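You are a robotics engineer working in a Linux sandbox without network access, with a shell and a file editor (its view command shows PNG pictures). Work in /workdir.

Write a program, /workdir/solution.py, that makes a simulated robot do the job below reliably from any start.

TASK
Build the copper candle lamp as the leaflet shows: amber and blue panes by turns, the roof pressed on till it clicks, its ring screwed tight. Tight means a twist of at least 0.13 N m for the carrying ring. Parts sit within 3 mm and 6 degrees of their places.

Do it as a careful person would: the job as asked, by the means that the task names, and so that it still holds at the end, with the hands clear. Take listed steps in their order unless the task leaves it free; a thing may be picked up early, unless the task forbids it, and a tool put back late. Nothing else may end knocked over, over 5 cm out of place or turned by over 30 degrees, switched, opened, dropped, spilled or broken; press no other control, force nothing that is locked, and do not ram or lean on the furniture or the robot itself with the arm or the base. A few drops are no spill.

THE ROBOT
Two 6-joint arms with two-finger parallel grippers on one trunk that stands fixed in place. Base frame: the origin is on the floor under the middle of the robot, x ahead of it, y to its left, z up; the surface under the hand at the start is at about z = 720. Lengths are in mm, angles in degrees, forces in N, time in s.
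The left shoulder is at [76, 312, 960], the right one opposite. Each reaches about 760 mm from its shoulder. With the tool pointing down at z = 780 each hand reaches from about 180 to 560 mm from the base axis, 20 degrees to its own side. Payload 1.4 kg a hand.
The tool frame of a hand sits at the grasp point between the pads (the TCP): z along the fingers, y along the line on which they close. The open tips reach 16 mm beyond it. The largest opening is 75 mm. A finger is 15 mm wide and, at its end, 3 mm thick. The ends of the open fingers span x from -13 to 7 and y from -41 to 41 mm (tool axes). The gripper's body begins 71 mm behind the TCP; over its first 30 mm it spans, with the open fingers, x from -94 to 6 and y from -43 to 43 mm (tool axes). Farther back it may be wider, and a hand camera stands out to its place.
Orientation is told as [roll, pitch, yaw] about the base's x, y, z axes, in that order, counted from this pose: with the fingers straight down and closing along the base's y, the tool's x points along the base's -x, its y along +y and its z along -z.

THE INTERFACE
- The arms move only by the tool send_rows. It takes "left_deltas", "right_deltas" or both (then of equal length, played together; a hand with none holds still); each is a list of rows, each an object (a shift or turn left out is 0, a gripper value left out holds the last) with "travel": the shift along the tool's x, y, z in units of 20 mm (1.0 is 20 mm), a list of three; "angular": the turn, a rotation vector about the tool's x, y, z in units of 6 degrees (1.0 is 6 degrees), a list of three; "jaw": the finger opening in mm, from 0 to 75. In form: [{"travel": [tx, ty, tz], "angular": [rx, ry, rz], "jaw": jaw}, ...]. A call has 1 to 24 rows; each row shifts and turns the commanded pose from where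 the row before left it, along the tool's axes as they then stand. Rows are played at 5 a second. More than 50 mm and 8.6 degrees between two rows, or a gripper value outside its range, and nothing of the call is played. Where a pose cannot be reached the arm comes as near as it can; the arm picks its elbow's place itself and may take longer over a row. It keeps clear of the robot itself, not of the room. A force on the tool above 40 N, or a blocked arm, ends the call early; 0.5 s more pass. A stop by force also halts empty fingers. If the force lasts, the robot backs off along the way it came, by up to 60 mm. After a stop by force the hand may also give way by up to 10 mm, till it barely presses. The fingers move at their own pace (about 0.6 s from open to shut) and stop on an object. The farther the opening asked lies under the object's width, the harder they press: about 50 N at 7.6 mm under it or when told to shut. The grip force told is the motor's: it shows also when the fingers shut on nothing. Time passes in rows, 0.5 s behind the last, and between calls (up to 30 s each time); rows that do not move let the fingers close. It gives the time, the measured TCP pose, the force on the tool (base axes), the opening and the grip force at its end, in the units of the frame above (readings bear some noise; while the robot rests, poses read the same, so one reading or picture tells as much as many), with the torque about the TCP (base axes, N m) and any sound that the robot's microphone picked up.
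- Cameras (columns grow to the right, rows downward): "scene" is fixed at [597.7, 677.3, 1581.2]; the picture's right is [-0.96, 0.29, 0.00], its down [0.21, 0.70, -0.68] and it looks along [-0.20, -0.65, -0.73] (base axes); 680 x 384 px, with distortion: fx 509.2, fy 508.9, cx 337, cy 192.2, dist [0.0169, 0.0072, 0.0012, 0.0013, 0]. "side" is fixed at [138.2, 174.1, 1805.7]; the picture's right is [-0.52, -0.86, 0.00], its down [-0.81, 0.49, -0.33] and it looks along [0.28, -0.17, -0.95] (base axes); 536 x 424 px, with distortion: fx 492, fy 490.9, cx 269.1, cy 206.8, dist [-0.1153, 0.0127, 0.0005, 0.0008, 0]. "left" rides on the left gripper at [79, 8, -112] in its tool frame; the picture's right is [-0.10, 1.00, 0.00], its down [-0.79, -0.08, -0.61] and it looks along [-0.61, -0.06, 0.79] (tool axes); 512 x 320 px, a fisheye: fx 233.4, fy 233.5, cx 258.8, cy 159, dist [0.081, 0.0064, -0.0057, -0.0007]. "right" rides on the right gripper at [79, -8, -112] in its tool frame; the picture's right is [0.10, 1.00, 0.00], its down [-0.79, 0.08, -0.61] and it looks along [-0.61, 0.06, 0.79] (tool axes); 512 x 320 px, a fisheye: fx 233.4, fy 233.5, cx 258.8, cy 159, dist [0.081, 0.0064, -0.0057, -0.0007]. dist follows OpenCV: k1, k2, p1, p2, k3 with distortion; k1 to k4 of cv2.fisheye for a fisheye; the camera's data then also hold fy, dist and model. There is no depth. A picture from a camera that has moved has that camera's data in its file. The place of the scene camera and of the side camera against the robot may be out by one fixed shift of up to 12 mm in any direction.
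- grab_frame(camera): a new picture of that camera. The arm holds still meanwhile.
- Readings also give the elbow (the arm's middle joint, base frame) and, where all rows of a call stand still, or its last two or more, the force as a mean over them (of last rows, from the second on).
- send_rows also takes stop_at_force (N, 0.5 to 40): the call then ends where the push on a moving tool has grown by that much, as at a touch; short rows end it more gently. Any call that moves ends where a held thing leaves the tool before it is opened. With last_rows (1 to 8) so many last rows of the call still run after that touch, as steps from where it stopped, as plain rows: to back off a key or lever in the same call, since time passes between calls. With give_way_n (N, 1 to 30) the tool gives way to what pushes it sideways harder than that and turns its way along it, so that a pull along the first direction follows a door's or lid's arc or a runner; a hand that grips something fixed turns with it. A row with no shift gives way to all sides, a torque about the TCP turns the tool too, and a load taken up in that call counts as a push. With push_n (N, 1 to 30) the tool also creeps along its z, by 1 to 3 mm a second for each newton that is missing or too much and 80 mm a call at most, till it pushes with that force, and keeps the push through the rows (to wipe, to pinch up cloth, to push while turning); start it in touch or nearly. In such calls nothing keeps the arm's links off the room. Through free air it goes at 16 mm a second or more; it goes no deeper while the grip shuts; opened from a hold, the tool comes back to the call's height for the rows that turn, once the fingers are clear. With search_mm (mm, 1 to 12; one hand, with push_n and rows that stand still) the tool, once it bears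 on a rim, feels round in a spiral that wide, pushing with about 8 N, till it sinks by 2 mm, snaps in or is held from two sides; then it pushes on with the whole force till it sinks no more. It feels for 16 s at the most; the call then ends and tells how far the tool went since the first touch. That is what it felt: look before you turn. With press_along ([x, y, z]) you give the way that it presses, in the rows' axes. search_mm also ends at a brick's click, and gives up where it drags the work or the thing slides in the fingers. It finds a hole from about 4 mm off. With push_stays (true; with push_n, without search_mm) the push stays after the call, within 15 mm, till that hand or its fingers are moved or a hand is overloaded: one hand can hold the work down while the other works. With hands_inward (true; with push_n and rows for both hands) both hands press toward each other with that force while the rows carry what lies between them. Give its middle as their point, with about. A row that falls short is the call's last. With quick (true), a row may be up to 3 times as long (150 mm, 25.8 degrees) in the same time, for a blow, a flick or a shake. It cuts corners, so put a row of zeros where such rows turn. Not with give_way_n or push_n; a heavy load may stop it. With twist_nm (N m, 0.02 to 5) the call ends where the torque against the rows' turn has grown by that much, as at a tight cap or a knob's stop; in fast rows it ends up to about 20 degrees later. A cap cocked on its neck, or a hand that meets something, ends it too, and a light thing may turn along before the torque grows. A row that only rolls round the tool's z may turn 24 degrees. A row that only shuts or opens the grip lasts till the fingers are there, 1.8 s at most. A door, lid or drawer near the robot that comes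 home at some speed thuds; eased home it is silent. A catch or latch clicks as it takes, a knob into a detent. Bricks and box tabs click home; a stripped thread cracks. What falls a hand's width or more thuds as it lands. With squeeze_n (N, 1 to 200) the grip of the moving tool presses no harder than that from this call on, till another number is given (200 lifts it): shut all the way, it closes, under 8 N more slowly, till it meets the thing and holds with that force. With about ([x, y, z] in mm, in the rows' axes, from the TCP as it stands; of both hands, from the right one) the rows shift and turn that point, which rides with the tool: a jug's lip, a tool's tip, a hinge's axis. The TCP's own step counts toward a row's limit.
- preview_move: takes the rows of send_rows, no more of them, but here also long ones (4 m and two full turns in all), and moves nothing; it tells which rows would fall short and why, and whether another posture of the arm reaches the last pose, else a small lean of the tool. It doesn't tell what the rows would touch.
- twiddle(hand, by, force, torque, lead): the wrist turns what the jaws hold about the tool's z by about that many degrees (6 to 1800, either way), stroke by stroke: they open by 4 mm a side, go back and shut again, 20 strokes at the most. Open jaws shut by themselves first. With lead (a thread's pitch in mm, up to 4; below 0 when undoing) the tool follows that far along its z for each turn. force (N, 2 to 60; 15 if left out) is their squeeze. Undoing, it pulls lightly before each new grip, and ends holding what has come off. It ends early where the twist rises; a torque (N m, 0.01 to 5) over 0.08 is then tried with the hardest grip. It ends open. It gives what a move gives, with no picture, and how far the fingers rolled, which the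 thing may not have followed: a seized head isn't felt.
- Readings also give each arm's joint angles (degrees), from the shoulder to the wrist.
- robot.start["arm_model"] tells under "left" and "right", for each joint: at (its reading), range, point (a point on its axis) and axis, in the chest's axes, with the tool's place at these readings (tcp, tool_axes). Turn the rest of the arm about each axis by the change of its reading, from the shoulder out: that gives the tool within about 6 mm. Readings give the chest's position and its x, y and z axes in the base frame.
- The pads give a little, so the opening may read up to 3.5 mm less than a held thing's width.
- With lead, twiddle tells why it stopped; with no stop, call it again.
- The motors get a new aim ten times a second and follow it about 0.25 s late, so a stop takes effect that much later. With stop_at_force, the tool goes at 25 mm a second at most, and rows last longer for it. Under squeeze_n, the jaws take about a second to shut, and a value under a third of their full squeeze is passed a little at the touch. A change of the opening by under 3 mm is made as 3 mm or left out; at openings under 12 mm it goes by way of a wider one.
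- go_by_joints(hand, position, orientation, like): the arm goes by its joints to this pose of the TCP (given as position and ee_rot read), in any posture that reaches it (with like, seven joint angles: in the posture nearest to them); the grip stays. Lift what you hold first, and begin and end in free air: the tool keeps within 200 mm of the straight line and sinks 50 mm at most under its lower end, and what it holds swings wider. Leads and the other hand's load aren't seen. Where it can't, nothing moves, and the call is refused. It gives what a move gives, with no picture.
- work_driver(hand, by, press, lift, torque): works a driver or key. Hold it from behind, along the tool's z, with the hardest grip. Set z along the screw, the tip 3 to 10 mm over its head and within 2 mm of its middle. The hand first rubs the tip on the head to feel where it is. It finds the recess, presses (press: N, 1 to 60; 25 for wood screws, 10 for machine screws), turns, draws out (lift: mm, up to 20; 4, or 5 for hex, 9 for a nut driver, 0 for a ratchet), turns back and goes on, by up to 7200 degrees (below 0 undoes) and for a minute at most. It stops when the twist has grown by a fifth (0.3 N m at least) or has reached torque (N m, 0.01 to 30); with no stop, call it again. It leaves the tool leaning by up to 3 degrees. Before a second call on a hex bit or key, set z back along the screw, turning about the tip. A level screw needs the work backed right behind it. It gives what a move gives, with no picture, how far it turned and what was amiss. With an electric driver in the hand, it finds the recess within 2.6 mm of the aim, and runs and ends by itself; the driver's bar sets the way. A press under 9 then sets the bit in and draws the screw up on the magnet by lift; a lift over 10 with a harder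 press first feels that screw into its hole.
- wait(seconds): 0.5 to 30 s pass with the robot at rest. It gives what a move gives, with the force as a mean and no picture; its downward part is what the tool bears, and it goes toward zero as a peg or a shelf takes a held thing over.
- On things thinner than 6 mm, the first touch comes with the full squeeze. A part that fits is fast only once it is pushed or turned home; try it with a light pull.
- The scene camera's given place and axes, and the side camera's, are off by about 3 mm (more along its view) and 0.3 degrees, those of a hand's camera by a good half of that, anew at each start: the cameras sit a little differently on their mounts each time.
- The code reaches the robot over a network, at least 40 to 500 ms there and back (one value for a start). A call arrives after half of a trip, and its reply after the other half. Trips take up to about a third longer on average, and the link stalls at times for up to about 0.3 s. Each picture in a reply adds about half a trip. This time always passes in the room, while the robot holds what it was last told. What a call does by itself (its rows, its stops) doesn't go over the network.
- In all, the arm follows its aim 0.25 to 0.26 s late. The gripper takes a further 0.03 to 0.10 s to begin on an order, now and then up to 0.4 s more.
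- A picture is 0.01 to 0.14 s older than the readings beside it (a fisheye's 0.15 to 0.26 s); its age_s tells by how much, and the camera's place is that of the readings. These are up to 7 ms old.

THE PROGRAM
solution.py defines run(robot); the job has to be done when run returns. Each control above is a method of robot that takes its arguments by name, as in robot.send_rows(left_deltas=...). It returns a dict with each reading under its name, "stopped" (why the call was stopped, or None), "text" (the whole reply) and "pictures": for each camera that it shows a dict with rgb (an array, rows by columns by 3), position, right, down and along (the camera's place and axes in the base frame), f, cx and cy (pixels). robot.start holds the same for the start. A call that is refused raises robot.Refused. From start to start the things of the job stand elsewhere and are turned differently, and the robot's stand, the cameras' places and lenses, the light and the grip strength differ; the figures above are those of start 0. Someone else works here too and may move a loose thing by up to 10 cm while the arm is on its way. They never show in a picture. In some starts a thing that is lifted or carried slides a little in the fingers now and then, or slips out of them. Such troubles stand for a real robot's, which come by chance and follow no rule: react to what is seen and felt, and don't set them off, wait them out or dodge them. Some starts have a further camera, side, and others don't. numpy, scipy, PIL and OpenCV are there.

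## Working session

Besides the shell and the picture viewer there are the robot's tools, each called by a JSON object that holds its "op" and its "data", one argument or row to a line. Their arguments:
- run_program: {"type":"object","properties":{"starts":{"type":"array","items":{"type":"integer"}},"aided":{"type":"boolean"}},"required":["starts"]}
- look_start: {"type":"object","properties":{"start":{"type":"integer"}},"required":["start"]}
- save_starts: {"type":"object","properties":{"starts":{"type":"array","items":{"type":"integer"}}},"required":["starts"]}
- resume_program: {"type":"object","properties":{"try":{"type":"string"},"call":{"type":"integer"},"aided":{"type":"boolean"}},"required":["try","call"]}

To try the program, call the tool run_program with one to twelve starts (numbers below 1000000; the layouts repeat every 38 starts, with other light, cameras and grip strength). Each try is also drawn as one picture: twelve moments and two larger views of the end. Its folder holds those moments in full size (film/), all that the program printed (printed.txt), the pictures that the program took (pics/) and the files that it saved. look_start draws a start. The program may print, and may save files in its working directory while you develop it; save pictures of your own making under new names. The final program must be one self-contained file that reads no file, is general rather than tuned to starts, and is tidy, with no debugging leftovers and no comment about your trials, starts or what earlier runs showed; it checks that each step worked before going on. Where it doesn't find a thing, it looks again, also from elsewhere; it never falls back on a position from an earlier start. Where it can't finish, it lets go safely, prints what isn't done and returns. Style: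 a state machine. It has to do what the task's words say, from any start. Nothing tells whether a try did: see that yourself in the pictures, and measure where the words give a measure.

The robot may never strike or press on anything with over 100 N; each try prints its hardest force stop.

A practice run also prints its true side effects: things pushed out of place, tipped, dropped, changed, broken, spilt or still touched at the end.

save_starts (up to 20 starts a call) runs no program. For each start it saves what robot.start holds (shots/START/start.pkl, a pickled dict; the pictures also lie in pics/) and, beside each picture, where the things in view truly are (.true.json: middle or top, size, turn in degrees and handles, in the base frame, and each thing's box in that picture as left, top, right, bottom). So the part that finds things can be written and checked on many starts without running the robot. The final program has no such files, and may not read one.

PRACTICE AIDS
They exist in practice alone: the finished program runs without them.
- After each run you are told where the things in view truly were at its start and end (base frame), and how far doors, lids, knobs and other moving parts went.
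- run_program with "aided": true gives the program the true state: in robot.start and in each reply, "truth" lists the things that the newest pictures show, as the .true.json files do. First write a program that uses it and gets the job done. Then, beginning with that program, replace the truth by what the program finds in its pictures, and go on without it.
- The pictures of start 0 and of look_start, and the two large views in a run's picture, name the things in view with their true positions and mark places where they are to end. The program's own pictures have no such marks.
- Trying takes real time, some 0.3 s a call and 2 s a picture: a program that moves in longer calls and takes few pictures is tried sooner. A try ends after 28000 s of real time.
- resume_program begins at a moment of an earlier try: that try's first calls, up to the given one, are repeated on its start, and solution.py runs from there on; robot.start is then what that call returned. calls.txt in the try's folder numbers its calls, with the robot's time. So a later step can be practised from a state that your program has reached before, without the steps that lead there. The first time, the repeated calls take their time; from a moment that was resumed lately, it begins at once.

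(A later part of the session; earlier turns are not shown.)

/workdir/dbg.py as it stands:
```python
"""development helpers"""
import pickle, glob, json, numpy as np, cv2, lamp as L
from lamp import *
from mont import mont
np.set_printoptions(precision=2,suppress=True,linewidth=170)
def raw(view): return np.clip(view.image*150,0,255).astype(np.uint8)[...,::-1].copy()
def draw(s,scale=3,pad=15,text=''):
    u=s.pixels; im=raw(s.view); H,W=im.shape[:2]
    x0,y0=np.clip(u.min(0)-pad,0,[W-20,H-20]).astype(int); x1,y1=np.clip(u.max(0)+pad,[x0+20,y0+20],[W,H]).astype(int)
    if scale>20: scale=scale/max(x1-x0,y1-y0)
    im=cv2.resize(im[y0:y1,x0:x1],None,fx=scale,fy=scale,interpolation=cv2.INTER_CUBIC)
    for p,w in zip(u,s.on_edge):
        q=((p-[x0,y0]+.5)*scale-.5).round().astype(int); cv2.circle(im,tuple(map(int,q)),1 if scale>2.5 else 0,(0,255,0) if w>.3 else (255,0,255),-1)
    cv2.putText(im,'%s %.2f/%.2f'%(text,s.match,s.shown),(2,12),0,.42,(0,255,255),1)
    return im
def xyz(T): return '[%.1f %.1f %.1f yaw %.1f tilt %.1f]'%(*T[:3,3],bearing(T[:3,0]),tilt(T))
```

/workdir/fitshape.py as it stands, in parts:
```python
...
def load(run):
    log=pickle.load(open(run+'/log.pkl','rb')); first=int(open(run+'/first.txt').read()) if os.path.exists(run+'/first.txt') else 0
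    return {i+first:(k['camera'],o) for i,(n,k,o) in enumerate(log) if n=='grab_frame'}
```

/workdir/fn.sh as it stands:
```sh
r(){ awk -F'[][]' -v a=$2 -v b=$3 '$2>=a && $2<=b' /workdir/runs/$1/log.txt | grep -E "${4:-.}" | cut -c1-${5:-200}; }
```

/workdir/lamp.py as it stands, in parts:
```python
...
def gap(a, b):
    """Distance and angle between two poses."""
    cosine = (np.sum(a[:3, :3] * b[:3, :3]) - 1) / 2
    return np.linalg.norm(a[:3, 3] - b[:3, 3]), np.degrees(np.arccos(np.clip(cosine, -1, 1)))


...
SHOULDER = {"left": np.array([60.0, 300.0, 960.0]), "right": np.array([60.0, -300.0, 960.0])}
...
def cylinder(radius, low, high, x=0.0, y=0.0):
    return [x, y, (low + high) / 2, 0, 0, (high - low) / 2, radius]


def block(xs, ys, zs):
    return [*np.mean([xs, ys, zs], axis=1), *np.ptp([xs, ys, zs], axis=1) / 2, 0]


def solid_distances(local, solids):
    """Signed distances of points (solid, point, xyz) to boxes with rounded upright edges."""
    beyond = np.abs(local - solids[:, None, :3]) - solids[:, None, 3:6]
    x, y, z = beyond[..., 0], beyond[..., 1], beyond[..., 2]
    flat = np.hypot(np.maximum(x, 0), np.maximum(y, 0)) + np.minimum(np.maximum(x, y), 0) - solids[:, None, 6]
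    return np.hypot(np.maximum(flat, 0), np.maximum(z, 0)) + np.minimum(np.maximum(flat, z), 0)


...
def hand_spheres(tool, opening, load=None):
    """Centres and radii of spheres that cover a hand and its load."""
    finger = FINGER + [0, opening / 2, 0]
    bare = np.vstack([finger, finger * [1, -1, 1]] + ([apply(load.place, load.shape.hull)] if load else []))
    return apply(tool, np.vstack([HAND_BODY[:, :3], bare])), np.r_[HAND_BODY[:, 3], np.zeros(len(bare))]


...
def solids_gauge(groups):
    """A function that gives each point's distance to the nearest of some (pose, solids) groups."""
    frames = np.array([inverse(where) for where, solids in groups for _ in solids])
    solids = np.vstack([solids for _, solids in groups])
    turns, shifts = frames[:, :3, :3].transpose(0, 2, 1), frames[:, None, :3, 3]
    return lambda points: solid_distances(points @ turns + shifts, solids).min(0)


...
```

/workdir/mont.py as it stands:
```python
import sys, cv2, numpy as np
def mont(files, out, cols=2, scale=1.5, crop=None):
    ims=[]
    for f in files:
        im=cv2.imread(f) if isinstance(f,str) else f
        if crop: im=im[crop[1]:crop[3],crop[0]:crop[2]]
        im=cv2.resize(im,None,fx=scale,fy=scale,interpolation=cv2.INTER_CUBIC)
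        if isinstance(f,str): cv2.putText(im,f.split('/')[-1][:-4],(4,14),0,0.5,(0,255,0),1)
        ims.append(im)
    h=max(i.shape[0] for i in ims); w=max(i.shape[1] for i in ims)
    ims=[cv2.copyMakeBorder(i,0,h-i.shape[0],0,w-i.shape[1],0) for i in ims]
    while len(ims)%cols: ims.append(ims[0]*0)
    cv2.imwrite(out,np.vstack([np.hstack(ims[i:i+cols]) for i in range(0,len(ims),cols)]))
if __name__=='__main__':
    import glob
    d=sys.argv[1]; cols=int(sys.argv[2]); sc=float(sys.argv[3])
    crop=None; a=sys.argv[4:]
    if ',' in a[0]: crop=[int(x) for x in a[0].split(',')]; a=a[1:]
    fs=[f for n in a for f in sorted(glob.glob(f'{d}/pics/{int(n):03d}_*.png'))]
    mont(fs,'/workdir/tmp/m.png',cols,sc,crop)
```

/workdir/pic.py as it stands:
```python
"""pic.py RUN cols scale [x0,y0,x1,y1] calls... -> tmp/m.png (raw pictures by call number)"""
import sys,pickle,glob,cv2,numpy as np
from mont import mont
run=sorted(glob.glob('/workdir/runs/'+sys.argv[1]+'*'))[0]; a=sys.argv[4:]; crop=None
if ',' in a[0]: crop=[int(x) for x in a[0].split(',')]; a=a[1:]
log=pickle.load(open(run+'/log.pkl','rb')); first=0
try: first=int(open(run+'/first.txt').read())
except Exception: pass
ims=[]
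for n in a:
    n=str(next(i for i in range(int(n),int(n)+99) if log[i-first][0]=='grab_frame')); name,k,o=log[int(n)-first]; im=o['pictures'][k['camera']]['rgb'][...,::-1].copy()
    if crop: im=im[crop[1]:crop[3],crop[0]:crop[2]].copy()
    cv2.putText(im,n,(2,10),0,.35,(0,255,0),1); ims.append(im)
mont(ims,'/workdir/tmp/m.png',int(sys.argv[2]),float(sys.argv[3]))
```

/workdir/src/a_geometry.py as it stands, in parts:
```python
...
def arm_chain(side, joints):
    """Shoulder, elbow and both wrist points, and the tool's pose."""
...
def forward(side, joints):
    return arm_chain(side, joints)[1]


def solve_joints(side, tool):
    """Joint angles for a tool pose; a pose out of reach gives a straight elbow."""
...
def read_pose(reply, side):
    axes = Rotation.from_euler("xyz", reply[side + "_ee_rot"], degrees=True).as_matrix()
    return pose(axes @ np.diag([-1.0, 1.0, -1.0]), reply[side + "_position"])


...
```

```bash
cd /workdir && cat > t44.py <<'E'
from t43 import *
from scipy.optimize import minimize, differential_evolution
rng=np.random.default_rng(0)
ok=[j for j,oj in OK if j[2]>100 or forward('left',j)[0,3]<300]; ok=[ok[i] for i in rng.permutation(len(ok))[:1500]]
def frames(js,side='left'):
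    o=[arm_chain(side,j) for j in js]; return np.array([t for l,t in o]),np.array([l for l,t in o])
Tb,Lb=frames([j for j,_ in B]); To,Lo=frames(ok)
def pts(T,P): return np.einsum('nij,kj->nki',T[:,:3,:3],P)+T[:,None,:3,3]
def dist(p,T,Lk):
    # hand: camera sphere, tcp sphere, body sphere, wrist2
    P=np.array([[p[0],0,p[1]],[p[2],0,p[3]],[-44,0,-90],[-44,0,-166]]); r=p[4:8]
    X=pts(T,P)
    sh=np.linalg.norm(X-[p[8],300,p[9]],axis=2)-p[10]
    q=np.stack([X[...,0]-p[11],X[...,2]-p[12],X[...,1]-p[13]],-1); bl=np.linalg.norm(np.maximum(q,0),axis=-1)+np.minimum(q.max(-1),0)
    return (np.minimum(sh,bl)-r).min(1)
def cost(p): return np.mean(np.minimum(np.abs(dist(p,Tb,Lb)),40)**2)+10*np.mean(np.minimum(dist(p,To,Lo),0)**2)
res=differential_evolution(cost,[(50,100),(-140,-90),(-40,10),(-40,10),(10,70),(10,70),(20,80),(20,80),(40,120),(900,1000),(30,120),(60,200),(800,1000),(300,600)],maxiter=150,popsize=10,seed=1,polish=False)
print(res.x.round(),res.fun); print(np.sort(dist(res.x,Tb,Lb)).round()); print(np.sort(dist(res.x,To,Lo))[:30].round())
E
time python3 t44.py; python3 - <<'E'
import pickle
s=pickle.load(open('/workdir/shots/0/start.pkl','rb')); print(s['arm_model']['left'])
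E
```

```text
Counter({None: 380, 'the arm would meet the other arm': 289, "the arm would meet the robot's body": 61})
[  58. -115.  -24.  -30.   31.   46.   67.   35.   58.  967.   72.  172.  861.  484.] 77.42454724727912
[-26. -23. -18. -17. -12.  -9.  -7.  -6.  -6.  -6.  -6.  -5.  -5.  -5.  -5.  -4.  -4.  -3.  -3.  -2.  -2.  -2.  -2.  -1.  -0.   0.   0.   0.   1.   1.   1.   3.   3.
   3.   3.   3.   3.   3.   3.   4.   4.   5.   5.   5.   6.   6.   6.   6.   6.   8.   8.   9.   9.  10.  10.  10.  13.  13.  14.  15.  18.]
[-23. -12.  -5.  -4.  -4.  -2.  -1.  -1.   1.   2.   2.   4.   6.   9.  10.  10.  10.  10.  12.  13.  14.  15.  16.  16.  17.  20.  20.  20.  21.  22.]
{'at': [-37.08, 25.03, 0.0, 80.24, 74.26, 90.55, -36.79], 'range': [[-148.0, 173.0], [-88.0, 118.0], [0.0, 0.0], [2.0, 175.0], [-88.0, 88.0], [2.0, 178.0], [-118.0, 118.0]], 'point': [[60.0, 300.0, -40.9], [76.0, 312.0, 0.0], [76.0, 312.0, 0.0], [165.1, 379.4, 239.2], [366.3, 531.4, 232.5], [398.2, 555.6, 158.9], [366.8, 532.2, 123.2]], 'axis': [[0.0, 0.0, -1.0], [-0.6029, 0.7978, 0.0], [0.0, 0.0, 0.0], [-0.6029, 0.7978, 0.0], [-0.6029, 0.7978, 0.0], [0.7978, 0.6029, 0.0082], [-0.0007, -0.0126, 0.9999]], 'slides': [False, False, False, False, False, False, False], 'tcp': [322.9, 533.7, -7.8], 'tool_axes': [[-1.0, -0.0051, -0.0008], [-0.0051, 0.9999, 0.0126], [0.0007, 0.0126, -0.9999]]}
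real	0m31.763s
user	0m31.875s
sys	0m0.056s
```

View /workdir/runs/032_start0/film.png

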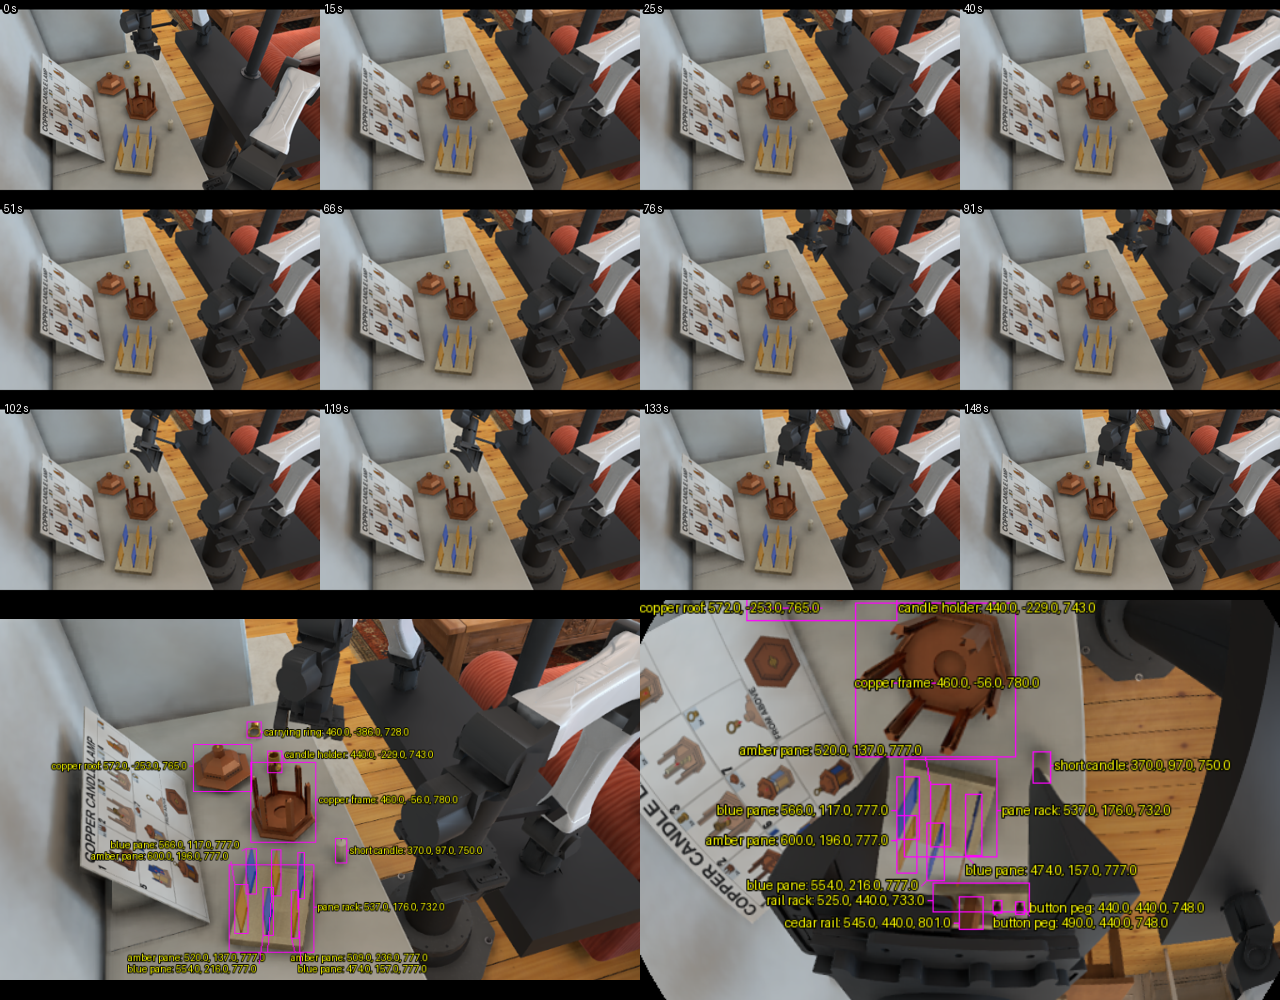

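```bash
cd /workdir && cat > t45.py <<'E'
from t43 import *
from scipy.optimize import minimize, least_squares
rng=np.random.default_rng(0)
def frames(js,side='left'):
    o=[arm_chain(side,j) for j in js]; return np.array([t for l,t in o]),np.array([l for l,t in o])
def pts(T,P): return np.einsum('nij,kj->nki',T[:,:3,:3],P)+T[:,None,:3,3]
okp=[(j,oj) for j,oj in OK if np.linalg.norm(forward('left',j)[:3,3]-forward('right',oj)[:3,3])<300]; okp=[okp[i] for i in rng.permutation(len(okp))[:2000]]
# add logged states
A2=[];O2=[]
for f in sorted(glob.glob('runs/03[01]*/log.pkl')):
    for name,k,o in pickle.load(open(f,'rb')):
        if name!='send_rows': continue
        js=[solve_joints(s,read_pose(o,s)) for s in SHOULDER]
        why=[str(o[kk]) for kk in o if 'out of reach' in kk]
        if why and 'other arm' in why[0]: A2.append(js)
        elif not why and gap(read_pose(o,'left'),read_pose(o,'right'))[0]<200: O2.append(js)
print(len(A),len(okp),len(A2),len(O2))
def both(S): return frames([a for a,b in S]),frames([b for a,b in S],'right')
FA,FO,FA2,FO2=both(A),both(okp),both(A2),both(O2)
pickle.dump((FA,FO,FA2,FO2),open('tmp/self.pkl','wb'))
E
python3 t45.py; cat > t46.py <<'E'
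from dbg import *
from scipy.optimize import least_squares
FA,FO,FA2,FO2=pickle.load(open('tmp/self.pkl','rb'))
def pts(T,P): return np.einsum('nij,kj->nki',T[:,:3,:3],P)+T[:,None,:3,3]
def model(p,F):
    T,Lk=F; P=p[:-2].reshape(-1,3); X=pts(T,np.c_[P[:,0],0*P[:,0],P[:,1]])
    fore=np.stack([Lk[:,1]+(Lk[:,2]-Lk[:,1])*s for s in (0,.25,.5,.75,1)],1)
    return np.concatenate([X,fore,Lk[:,3:]],1),np.r_[P[:,2],[p[-2]]*5,p[-1]]
def dist(p,F):
    (a,r),(b,_)=model(p,F[0]),model(p,F[1])
    return (np.linalg.norm(a[:,:,None]-b[:,None],axis=3)-r[:,None]-r).min((1,2))
def res(p): return np.r_[dist(p,FA),np.minimum(dist(p,FO),0)*2,dist(p,FA2)*.5,np.minimum(dist(p,FO2),0)]
best=None
for seed in range(6):
    rng=np.random.default_rng(seed)
    p=np.r_[np.array([[70,-115,30],[-10,-10,30],[-44,-85,60],[-44,-130,40]]).ravel(),40,40]+rng.normal(0,10,14)
    r=least_squares(res,p,loss='soft_l1',f_scale=5,diff_step=1e-2,max_nfev=60); print(r.x.round(),round(r.cost))
    if best is None or r.cost<best.cost: best=r
for F in (FA,FO,FA2,FO2): print(np.percentile(dist(best.x,F),[0,1,5,25,50,75,95,100]).round())
E
time python3 t46.py
```

```text
Counter({None: 380, 'the arm would meet the other arm': 289, "the arm would meet the robot's body": 61})
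289 2000 32 424
[ 121. -140.  -38.  -28.   -8.   19.  -54.  -86.   39.  -50. -149.   62.   50.   70.] 21896
[  68.  -56.  -23.  -27.  -29.   29.  -50. -126.   54.  -39. -133.   46.   74.   69.] 20165
[  52. -201.   -5.  -27.  -28.   29.  -49. -128.   56.  -49. -120.   37.   74.   69.] 20117
[  20. -177.  -21.  -27.  -29.   29.  -49. -130.   57.   -5. -141.    6.   74.   69.] 20138
[  96. -250.  -29.   10.   -5.   16.  -65.  -39.   17.  -46. -154.   67.   74.   50.] 19054
[ 154. -360.  -37.  -27.  -29.   29.  -49. -129.   56.  476. -243.  -62.   74.   69.] 20143
[-38. -31. -16.  -5.   3.  16.  42.  68.]
[-32.  -5.   8.  49.  98. 148. 221. 272.]
[-7. -6. -2. 18. 28. 59. 59. 60.]
[ -2.   0.   9.  32.  73.  91. 103. 164.]
real	0m36.778s
user	0m45.467s
sys	0m5.362s
```

```bash
cd /workdir && cat > t46.py <<'E'
from dbg import *
FA,FO,FA2,FO2=pickle.load(open('tmp/self.pkl','rb'))
def sp(T,l,rf,rw,rr):
    links=np.vstack([np.linspace(l[0], l[1], 5)[2:], np.linspace(l[1], l[2], 8)[1:], l[3:]])
    c,r=hand_spheres(T,60); keep=(r>0)|(np.arange(len(r))%5==0); r=r.copy(); r[16:18]=rr
    return np.vstack([links,c[keep]]),np.r_[[34]*3,[rf]*6,rw,rw,r[keep]]
def dist(F,*p):
    o=[]
    for T,l,U,m in zip(*F[0],*F[1]):
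        a,b=sp(T,l,*p),sp(U,m,*p); o.append((cdist(a[0],b[0])-a[1][:,None]-b[1]).min())
    return o
for p in ((34,34,32),(50,50,50),(60,60,32),(60,70,60),(70,80,70)):
    print(p,[np.percentile(dist(F,*p),q).round() for F,q in ((FA,[50,75,90,97]),(FA2,[0,50,100]),(FO,[1,5,10]),(FO2,[0,5,25]))])
from t43 import B,OK
rng=np.random.default_rng(0)
ok=[j for j,oj in OK if j[2]>100 or forward('left',j)[0,3]<300]; ok=[ok[i] for i in rng.permutation(len(ok))[:1500]]
def bd(j,X,Z,R):
    c,r=hand_spheres(forward('left',j),60)
    g=solids_gauge([(np.eye(4),[block((-500,X),(-450,450),(0,Z)),cylinder(R,0,1040,60,300)])]); return (g(c)-r).min()
for p in ((160,895,1),(160,895,85),(175,895,85),(185,880,85),(175,895,100),(185,895,100)):
    print(p,np.percentile([bd(j,*p) for j,_ in B],[10,50,75,90,100]).round(),np.percentile([bd(j,*p) for j in ok],[0,1,3,5,10]).round())
E
time python3 t46.py
```

```text
(34, 34, 32) [array([13., 33., 50., 62.]), array([ 6., 49., 73.]), array([-17.,   1.,  14.]), array([ 5., 25., 41.])]
(50, 50, 50) [array([ 6., 23., 40., 53.]), array([-10.,  46.,  59.]), array([-19.,  -4.,  10.]), array([ 5., 18., 33.])]
(60, 60, 32) [array([ 1., 18., 29., 48.]), array([-20.,  41.,  51.]), array([-18.,  -5.,   9.]), array([ 3., 11., 30.])]
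(60, 70, 60) [array([-9.,  4., 20., 33.]), array([-30.,  25.,  37.]), array([-26.,  -9.,   4.]), array([-7.,  6., 28.])]
(70, 80, 70) [array([-24., -12.,   8.,  19.]), array([-40.,   5.,  27.]), array([-38., -21.,  -7.]), array([-17.,  -4.,  26.])]
Counter({None: 380, 'the arm would meet the other arm': 289, "the arm would meet the robot's body": 61})
(160, 895, 1) [-23.   2.   9.  15.  47.] [-38.   0.  22.  38.  62.]
(160, 895, 85) [-39. -11.   2.   9.  13.] [-41. -16.   6.  21.  39.]
(175, 895, 85) [-39. -21. -10.  -6.  -2.] [-41. -16.   4.  17.  36.]
(185, 880, 85) [-37. -21. -17. -15.  -5.] [-46. -13.   5.  16.  36.]
(175, 895, 100) [-45. -23. -11.  -6.  -2.] [-56. -22.  -3.  11.  27.]
(185, 895, 100) [-46. -28. -20. -16. -12.] [-56. -23.  -7.   7.  24.]
real	0m4.219s
user	0m4.327s
sys	0m0.056s
```

```bash
cd /workdir && grep -H -E "slipped|STOP" runs/0[123]*/log.txt | cut -c1-260 | head -30; . ./fn.sh; r 030_start1 385 420 . 200; r 031_start11 185 215 . 200
```

```text
runs/015_start0/log.txt:[315]   STOP stopped in row 2 (right hand): it sank and bears again, or is held from two sides; the commanded pose is now the measured one
runs/016_start0/log.txt:[317]   STOP stopped in row 2 (right hand): it sank and bears again, or is held from two sides; the commanded pose is now the measured one
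runs/018_start0/log.txt:[315]   STOP stopped in row 2 (right hand): it sank and bears again, or is held from two sides; the commanded pose is now the measured one
runs/025_start0/log.txt:[406]   STOP stopped in row 4 (right hand): the arm was blocked (hand on the other arm); the commanded pose is now the measured one
runs/026_start0/log.txt:[520]   STOP stopped in row 18 (left hand): the torque grew by the amount asked; the commanded pose is now the measured one
runs/030_start1/log.txt:[402]   STOP stopped in row 12 (left hand): the held thing left the tool; the commanded pose is now the measured one
runs/030_start1/log.txt:[402] Setback: the blue pane 2 has slipped out of the fingers
runs/030_start14/log.txt:[327]   STOP stopped in row 2 (right hand): it sank and bears again, or is held from two sides; the commanded pose is now the measured one
runs/030_start14/log.txt:[526]   STOP stopped in row 21 (left hand): the torque grew by the amount asked; the commanded pose is now the measured one
runs/030_start14/log.txt:[537]   STOP stopped in row 3 (left hand): the torque grew by the amount asked; the commanded pose is now the measured one
runs/030_start3/log.txt:[501]   STOP stopped in row 4 (left hand): the held thing left the tool; the commanded pose is now the measured one
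runs/030_start3/log.txt:[557]   STOP stopped in row 3 (left hand): the torque grew by the amount asked; the commanded pose is now the measured one
runs/030_start8/log.txt:[339]   STOP stopped in row 2 (right hand): it sank and bears again, or is held from two sides; the commanded pose is now the measured one
runs/030_start8/log.txt:[372]   STOP stopped in row 2 (right hand): it sank and bears again, or is held from two sides; the commanded pose is now the measured one
runs/030_start8/log.txt:[405]   STOP stopped in row 2 (right hand): it sank and bears again, or is held from two sides; the commanded pose is now the measured one
runs/030_start8/log.txt:[438]   STOP stopped in row 2 (right hand): it sank and bears again, or is held from two sides; the commanded pose is now the measured one
runs/030_start8/log.txt:[471]   STOP stopped in row 2 (right hand): it sank and bears again, or is held from two sides; the commanded pose is now the measured one
runs/030_start8/log.txt:[508]   STOP stopped in row 2 (right hand): it sank and bears again, or is held from two sides; the commanded pose is now the measured one
runs/030_start8/log.txt:[772]   STOP stopped in row 3 (left hand): the torque grew by the amount asked; the commanded pose is now the measured one
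runs/031_start11/log.txt:[196]   STOP stopped in row 6 (left hand): the held thing left the tool; the commanded pose is now the measured one
runs/031_start11/log.txt:[196] Setback: the amber pane 3 has slipped out of the fingers
runs/031_start16/log.txt:[76]   STOP stopped in row 2 (right hand): it sank and bears again, or is held from two sides; the commanded pose is now the measured one
runs/031_start16/log.txt:[332]   STOP stopped in row 4 (right hand): the held thing left the tool; the commanded pose is now the measured one
runs/031_start16/log.txt:[332] Setback: the ring has slipped out of the fingers
runs/031_start2/log.txt:[138]   STOP stopped in row 2 (left hand): it sank and bears again, or is held from two sides; the commanded pose is now the measured one
runs/031_start2/log.txt:[213]   STOP stopped in row 2 (left hand): it sank and bears again, or is held from two sides; the commanded pose is now the measured one
runs/031_start2/log.txt:[217]   STOP stopped in row 2 (left hand): it sank and bears again, or is held from two sides; the commanded pose is now the measured one
runs/031_start20/log.txt:[520]   STOP stopped in row 18 (left hand): the torque grew by the amount asked; the commanded pose is now the measured one
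runs/031_start20/log.txt:[531]   STOP stopped in row 3 (left hand): the torque grew by the amount asked; the commanded pose is now the measured one
runs/031_start4/log.txt:[399]   STOP stopped in row 2 (right hand): it sank and bears again, or is held from two sides; the commanded pose is now the measured one
[385]   see held blue pane 2 0.91/0.86 ('grip', array([20.8, -1.2, 44.2]), 'tilt 0.4') 
[385]   see frame 0.74/0.21 [445.8 4.2 719.1 yaw 42.5 tilt 0.0] [445.0, -5.0, 780.0] y-19.0 t0
[385]   rel [-46.8 -28.5 125.9 yaw 30.5 tilt 0.4] F [-4.3, 3.3, -1.4] lag [5.4 2.  2.6] true [-17. -54.] z125.0 t1 ft0
[387]   see held blue pane 2 0.95/0.84 ('grip', array([20.8, -1.2, 44.2]), 'tilt 0.2') 
[387]   see frame 0.68/0.22 [446.0 4.7 719.8 yaw 42.6 tilt 0.1] [445.0, -5.0, 780.0] y-19.0 t0
[387]   rel [-47.7 -27.1 122.4 yaw 30.0 tilt 0.2] F [-3.1, 2.6, -0.6] lag [5.  1.9 2.1] true [-19. -53.] z122.0 t0 ft0
[389]   see held blue pane 2 0.89/0.81 ('grip', array([20.8, -1.2, 44.2]), 'tilt 0.2') 
[389]   see frame 0.65/0.27 [445.0 4.2 719.3 yaw 43.2 tilt 0.2] [445.0, -5.0, 780.0] y-19.0 t0
[389]   rel [-45.9 -27.1 111.5 yaw 29.2 tilt 0.4] F [-4.1, 1.7, -1.9] lag [5.7 2.2 1.5] true [-17. -52.] z111.0 t0 ft0
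[391]   see held blue pane 2 0.58/0.81 ('grip', array([20.8, -1.2, 44.2]), 'tilt 0.3') 
[391]   see frame 0.58/0.40 [445.8 6.0 720.8 yaw 43.3 tilt 0.0] [445.0, -5.0, 780.0] y-19.0 t0
[391]   rel [-46.6 -26.9 75.8 yaw 30.1 tilt 0.3] F [3.3, -3.5, 0.8] lag [ 1.7  1.1 -0.8] true [-17. -51.] z76.0 t0 ft0
[393]   see held blue pane 2 0.32/0.81 ('grip', array([20.8, -1.2, 44.2]), 'tilt 0.6') 
[393]   see frame 0.40/0.44 [445.5 6.3 719.3 yaw 43.5 tilt 0.1] [445.0, -5.0, 780.0] y-19.0 t0
[393] Setback: the frame is not where it was
[393] STATE recover ['blue pane 2'] blue pane 2 left 0.30 meet=False spot=None t=657
[396]   jaws right 75 -> 74.9 N 0.0
[402]   STOP stopped in row 12 (left hand): the held thing left the tool; the commanded pose is now the measured one
[402] Setback: the blue pane 2 has slipped out of the fingers
[402] STATE recover ['blue pane 2'] blue pane 2 left 0.30 meet=False spot=None t=678
[404]   jaws left 28 -> 28.4 N 0.0
[406]   jaws right 75 -> 74.9 N 0.0
[413] cand blue pane 2 3 [(0.37, 0.93, 381, -100, 90), (0.11, 0.41, 392, -121, 89), (0.11, 0.42, 370, -76, 90)]
[420] cand frame 3 [(0.35, 0.69, 446, 5, 0), (0.09, 0.64, 445, 8, 0), (0.05, 0.22, 432, 35, 0)]
[420] STATE choose ['blue pane 2'] blue pane 2 left 0.30 meet=False spot=None t=713
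[420] Traceback (most recent call last):
[185] STATE choose ['amber pane 3'] amber pane 2 left 0.44 meet=False spot=None t=357
[185] STATE pick ['amber pane 3'] amber pane 3 left 0.44 meet=False spot=None t=357
[186]   jaws left 66 -> 66.6 N 0.0
[188]   see amber pane 3 0.68/1.00 [456.8 211.3 729.1 yaw -167.6 tilt 0.9] 
[190]   see amber pane 3 0.69/1.00 [457.7 212.4 728.1 yaw -167.4 tilt 0.6] 
[192]   see amber pane 3 0.68/1.00 [457.6 212.3 727.6 yaw -166.8 tilt 0.8] 
[194]   see amber pane 3 0.69/1.00 [457.1 212.1 727.4 yaw -166.9 tilt 1.2] 
[195]   jaws left 0 -> 52.2 N 14.2
[196]   STOP stopped in row 6 (left hand): the held thing left the tool; the commanded pose is now the measured one
[196] Setback: the amber pane 3 has slipped out of the fingers
[196] STATE recover ['amber pane 3'] amber pane 3 left 0.44 meet=False spot=None t=374
[198]   jaws left 26 -> 25.2 N 0.0
[200]   jaws right 50 -> 50.4 N 0.0
[207] cand amber pane 3 3 [(0.2, 0.63, 353, 187, 89), (0.2, 0.4, 343, 184, 90), (0.18, 0.63, 447, 215, 90)]
[209] cand amber pane 3 4 [(0.24, 0.65, 353, 187, 89), (0.14, 0.64, 355, 184, 90), (0.09, 0.61, 452, 196, 89)]
[212] cand amber pane 3 5 [(0.21, 0.65, 353, 187, 89), (0.11, 0.61, 452, 196, 89), (0.1, 0.64, 355, 184, 90)]
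[214] cand amber pane 3 6 [(0.15, 0.58, 340, 180, 90), (0.12, 0.58, 353, 187, 90), (0.1, 0.47, 452, 190, 89)]
```

```bash
cd /workdir && python3 pic.py 031_start11 2 1.5 201 204 206 209
```

```text
(no output)
```

View /workdir/tmp/m.png

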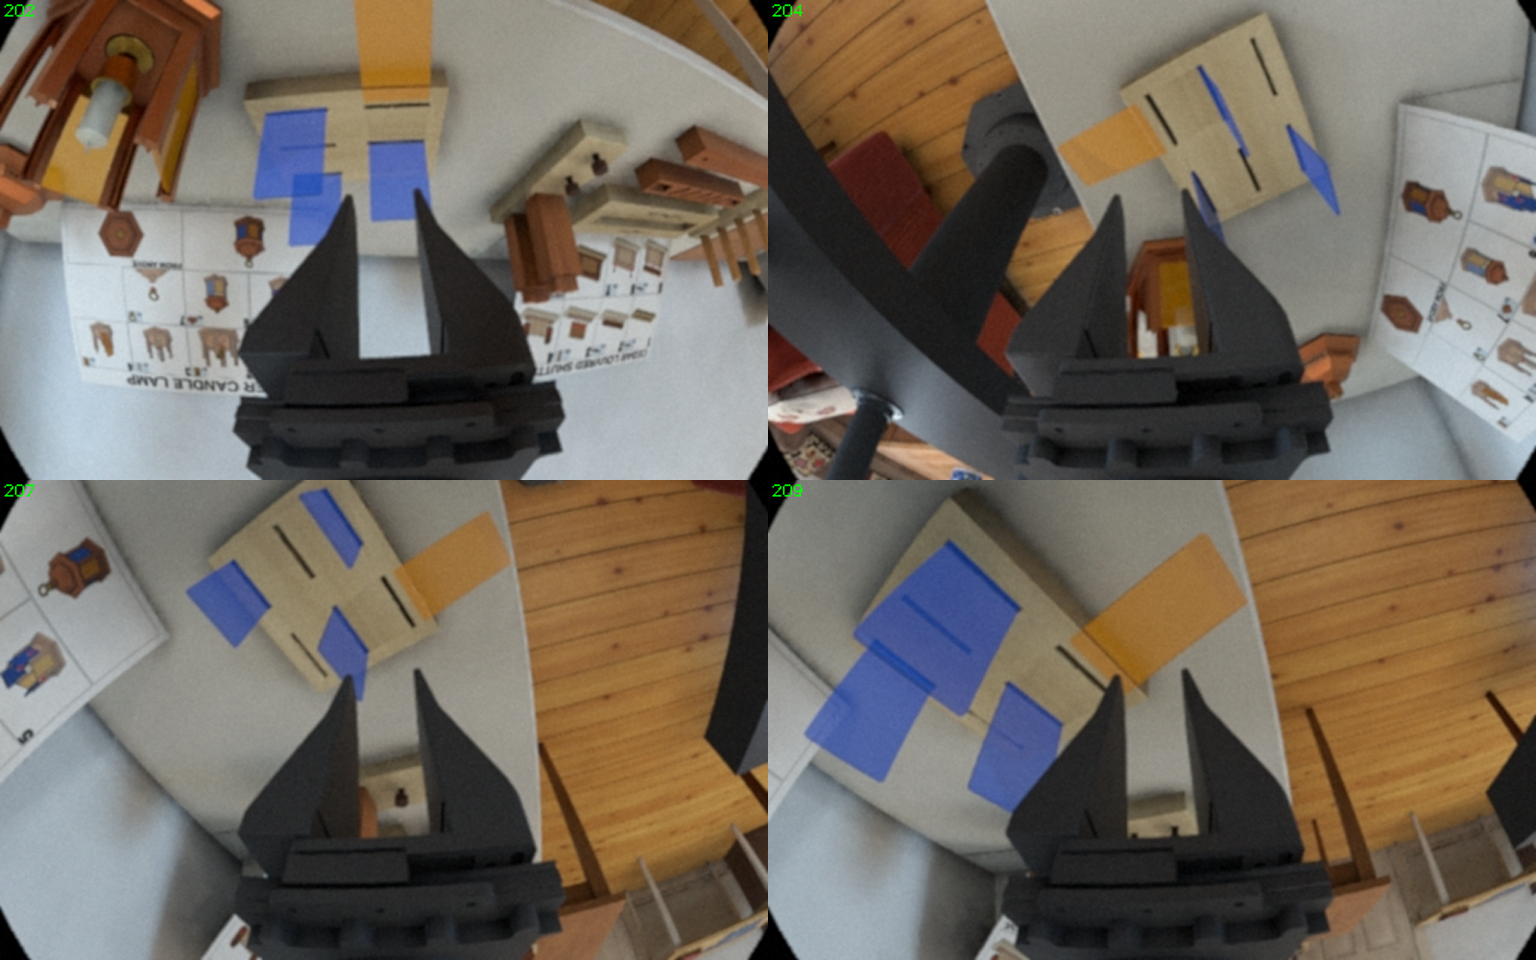

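```bash
cd /workdir
cat > t44.py <<'E'
from t43 import *
from scipy.optimize import differential_evolution
rng=np.random.default_rng(0)
ok=[j for j,oj in OK if j[2]>100 or forward('left',j)[0,3]<300]; ok=[ok[i] for i in rng.permutation(len(ok))[:2500]]
def frames(js,side='left'):
    o=[arm_chain(side,j) for j in js]; return np.array([t for l,t in o]),np.array([l for l,t in o])
Tb,Lb=frames([j for j,_ in B]); To,Lo=frames(ok)
c,r=hand_spheres(np.eye(4),75); keep=(r>0)|(np.arange(len(r))%3==0); c,r=c[keep],r[keep]
def pts(T,P): return np.einsum('nij,kj->nki',T[:,:3,:3],P)+T[:,None,:3,3]
Xb,Xo=pts(Tb,c),pts(To,c)
def dist(p,X):
    S=np.array([block((-500,p[0]),(-450,450),(p[1],p[2])),cylinder(p[3],p[4],1100,60,300)])
    P=X.reshape(-1,3); d=solid_distances(np.stack([P,P]),S).reshape(2,len(X),-1)
    return (d-r).min((0,2))
def cost(p): return np.mean(np.minimum(np.abs(dist(p,Xb)),40)**2)+5*np.mean(np.minimum(dist(p,Xo),0)**2)
Xo=Xo[dist([200,700,950,120,800],Xo)<10]; print(len(Xo))
res=differential_evolution(cost,[(120,200),(700,900),(880,950),(40,120),(800,1000)],maxiter=25,popsize=8,seed=1,polish=False)
print(res.x.round(),res.fun); print(np.sort(dist(res.x,Xb)).round()); print(np.sort(dist(res.x,Xo))[:40].round())
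E
time python3 t44.py
```

```text
Counter({None: 380, 'the arm would meet the other arm': 289, "the arm would meet the robot's body": 61})
707
[177. 879. 880.  40. 918.] 166.08699151598307
[-54. -36. -22. -21. -20. -14. -14. -12.  -9.  -7.  -7.  -5.  -3.  -1.  -0.  -0.  -0.  -0.  -0.   0.   0.   0.   0.   0.   0.   1.   1.   1.   1.   1.   1.   1.   1.
   1.   2.   2.   2.   2.   2.   2.   3.   3.   3.   3.   3.   3.   3.   3.   4.   4.   4.   6.   6.   7.   8.  11.  12.  18.  18.  21.  21.]
[-42. -36. -32. -23. -23. -21. -21. -15. -14. -12. -10.  -9.  -6.  -5.  -4.  -4.  -3.  -2.  -0.  -0.  -0.  -0.   0.   0.   0.   1.   1.   1.   1.   2.   2.   2.   2.
   2.   3.   4.   4.   4.   4.   4.]
real	0m6.333s
user	0m6.338s
sys	0m0.119s
```

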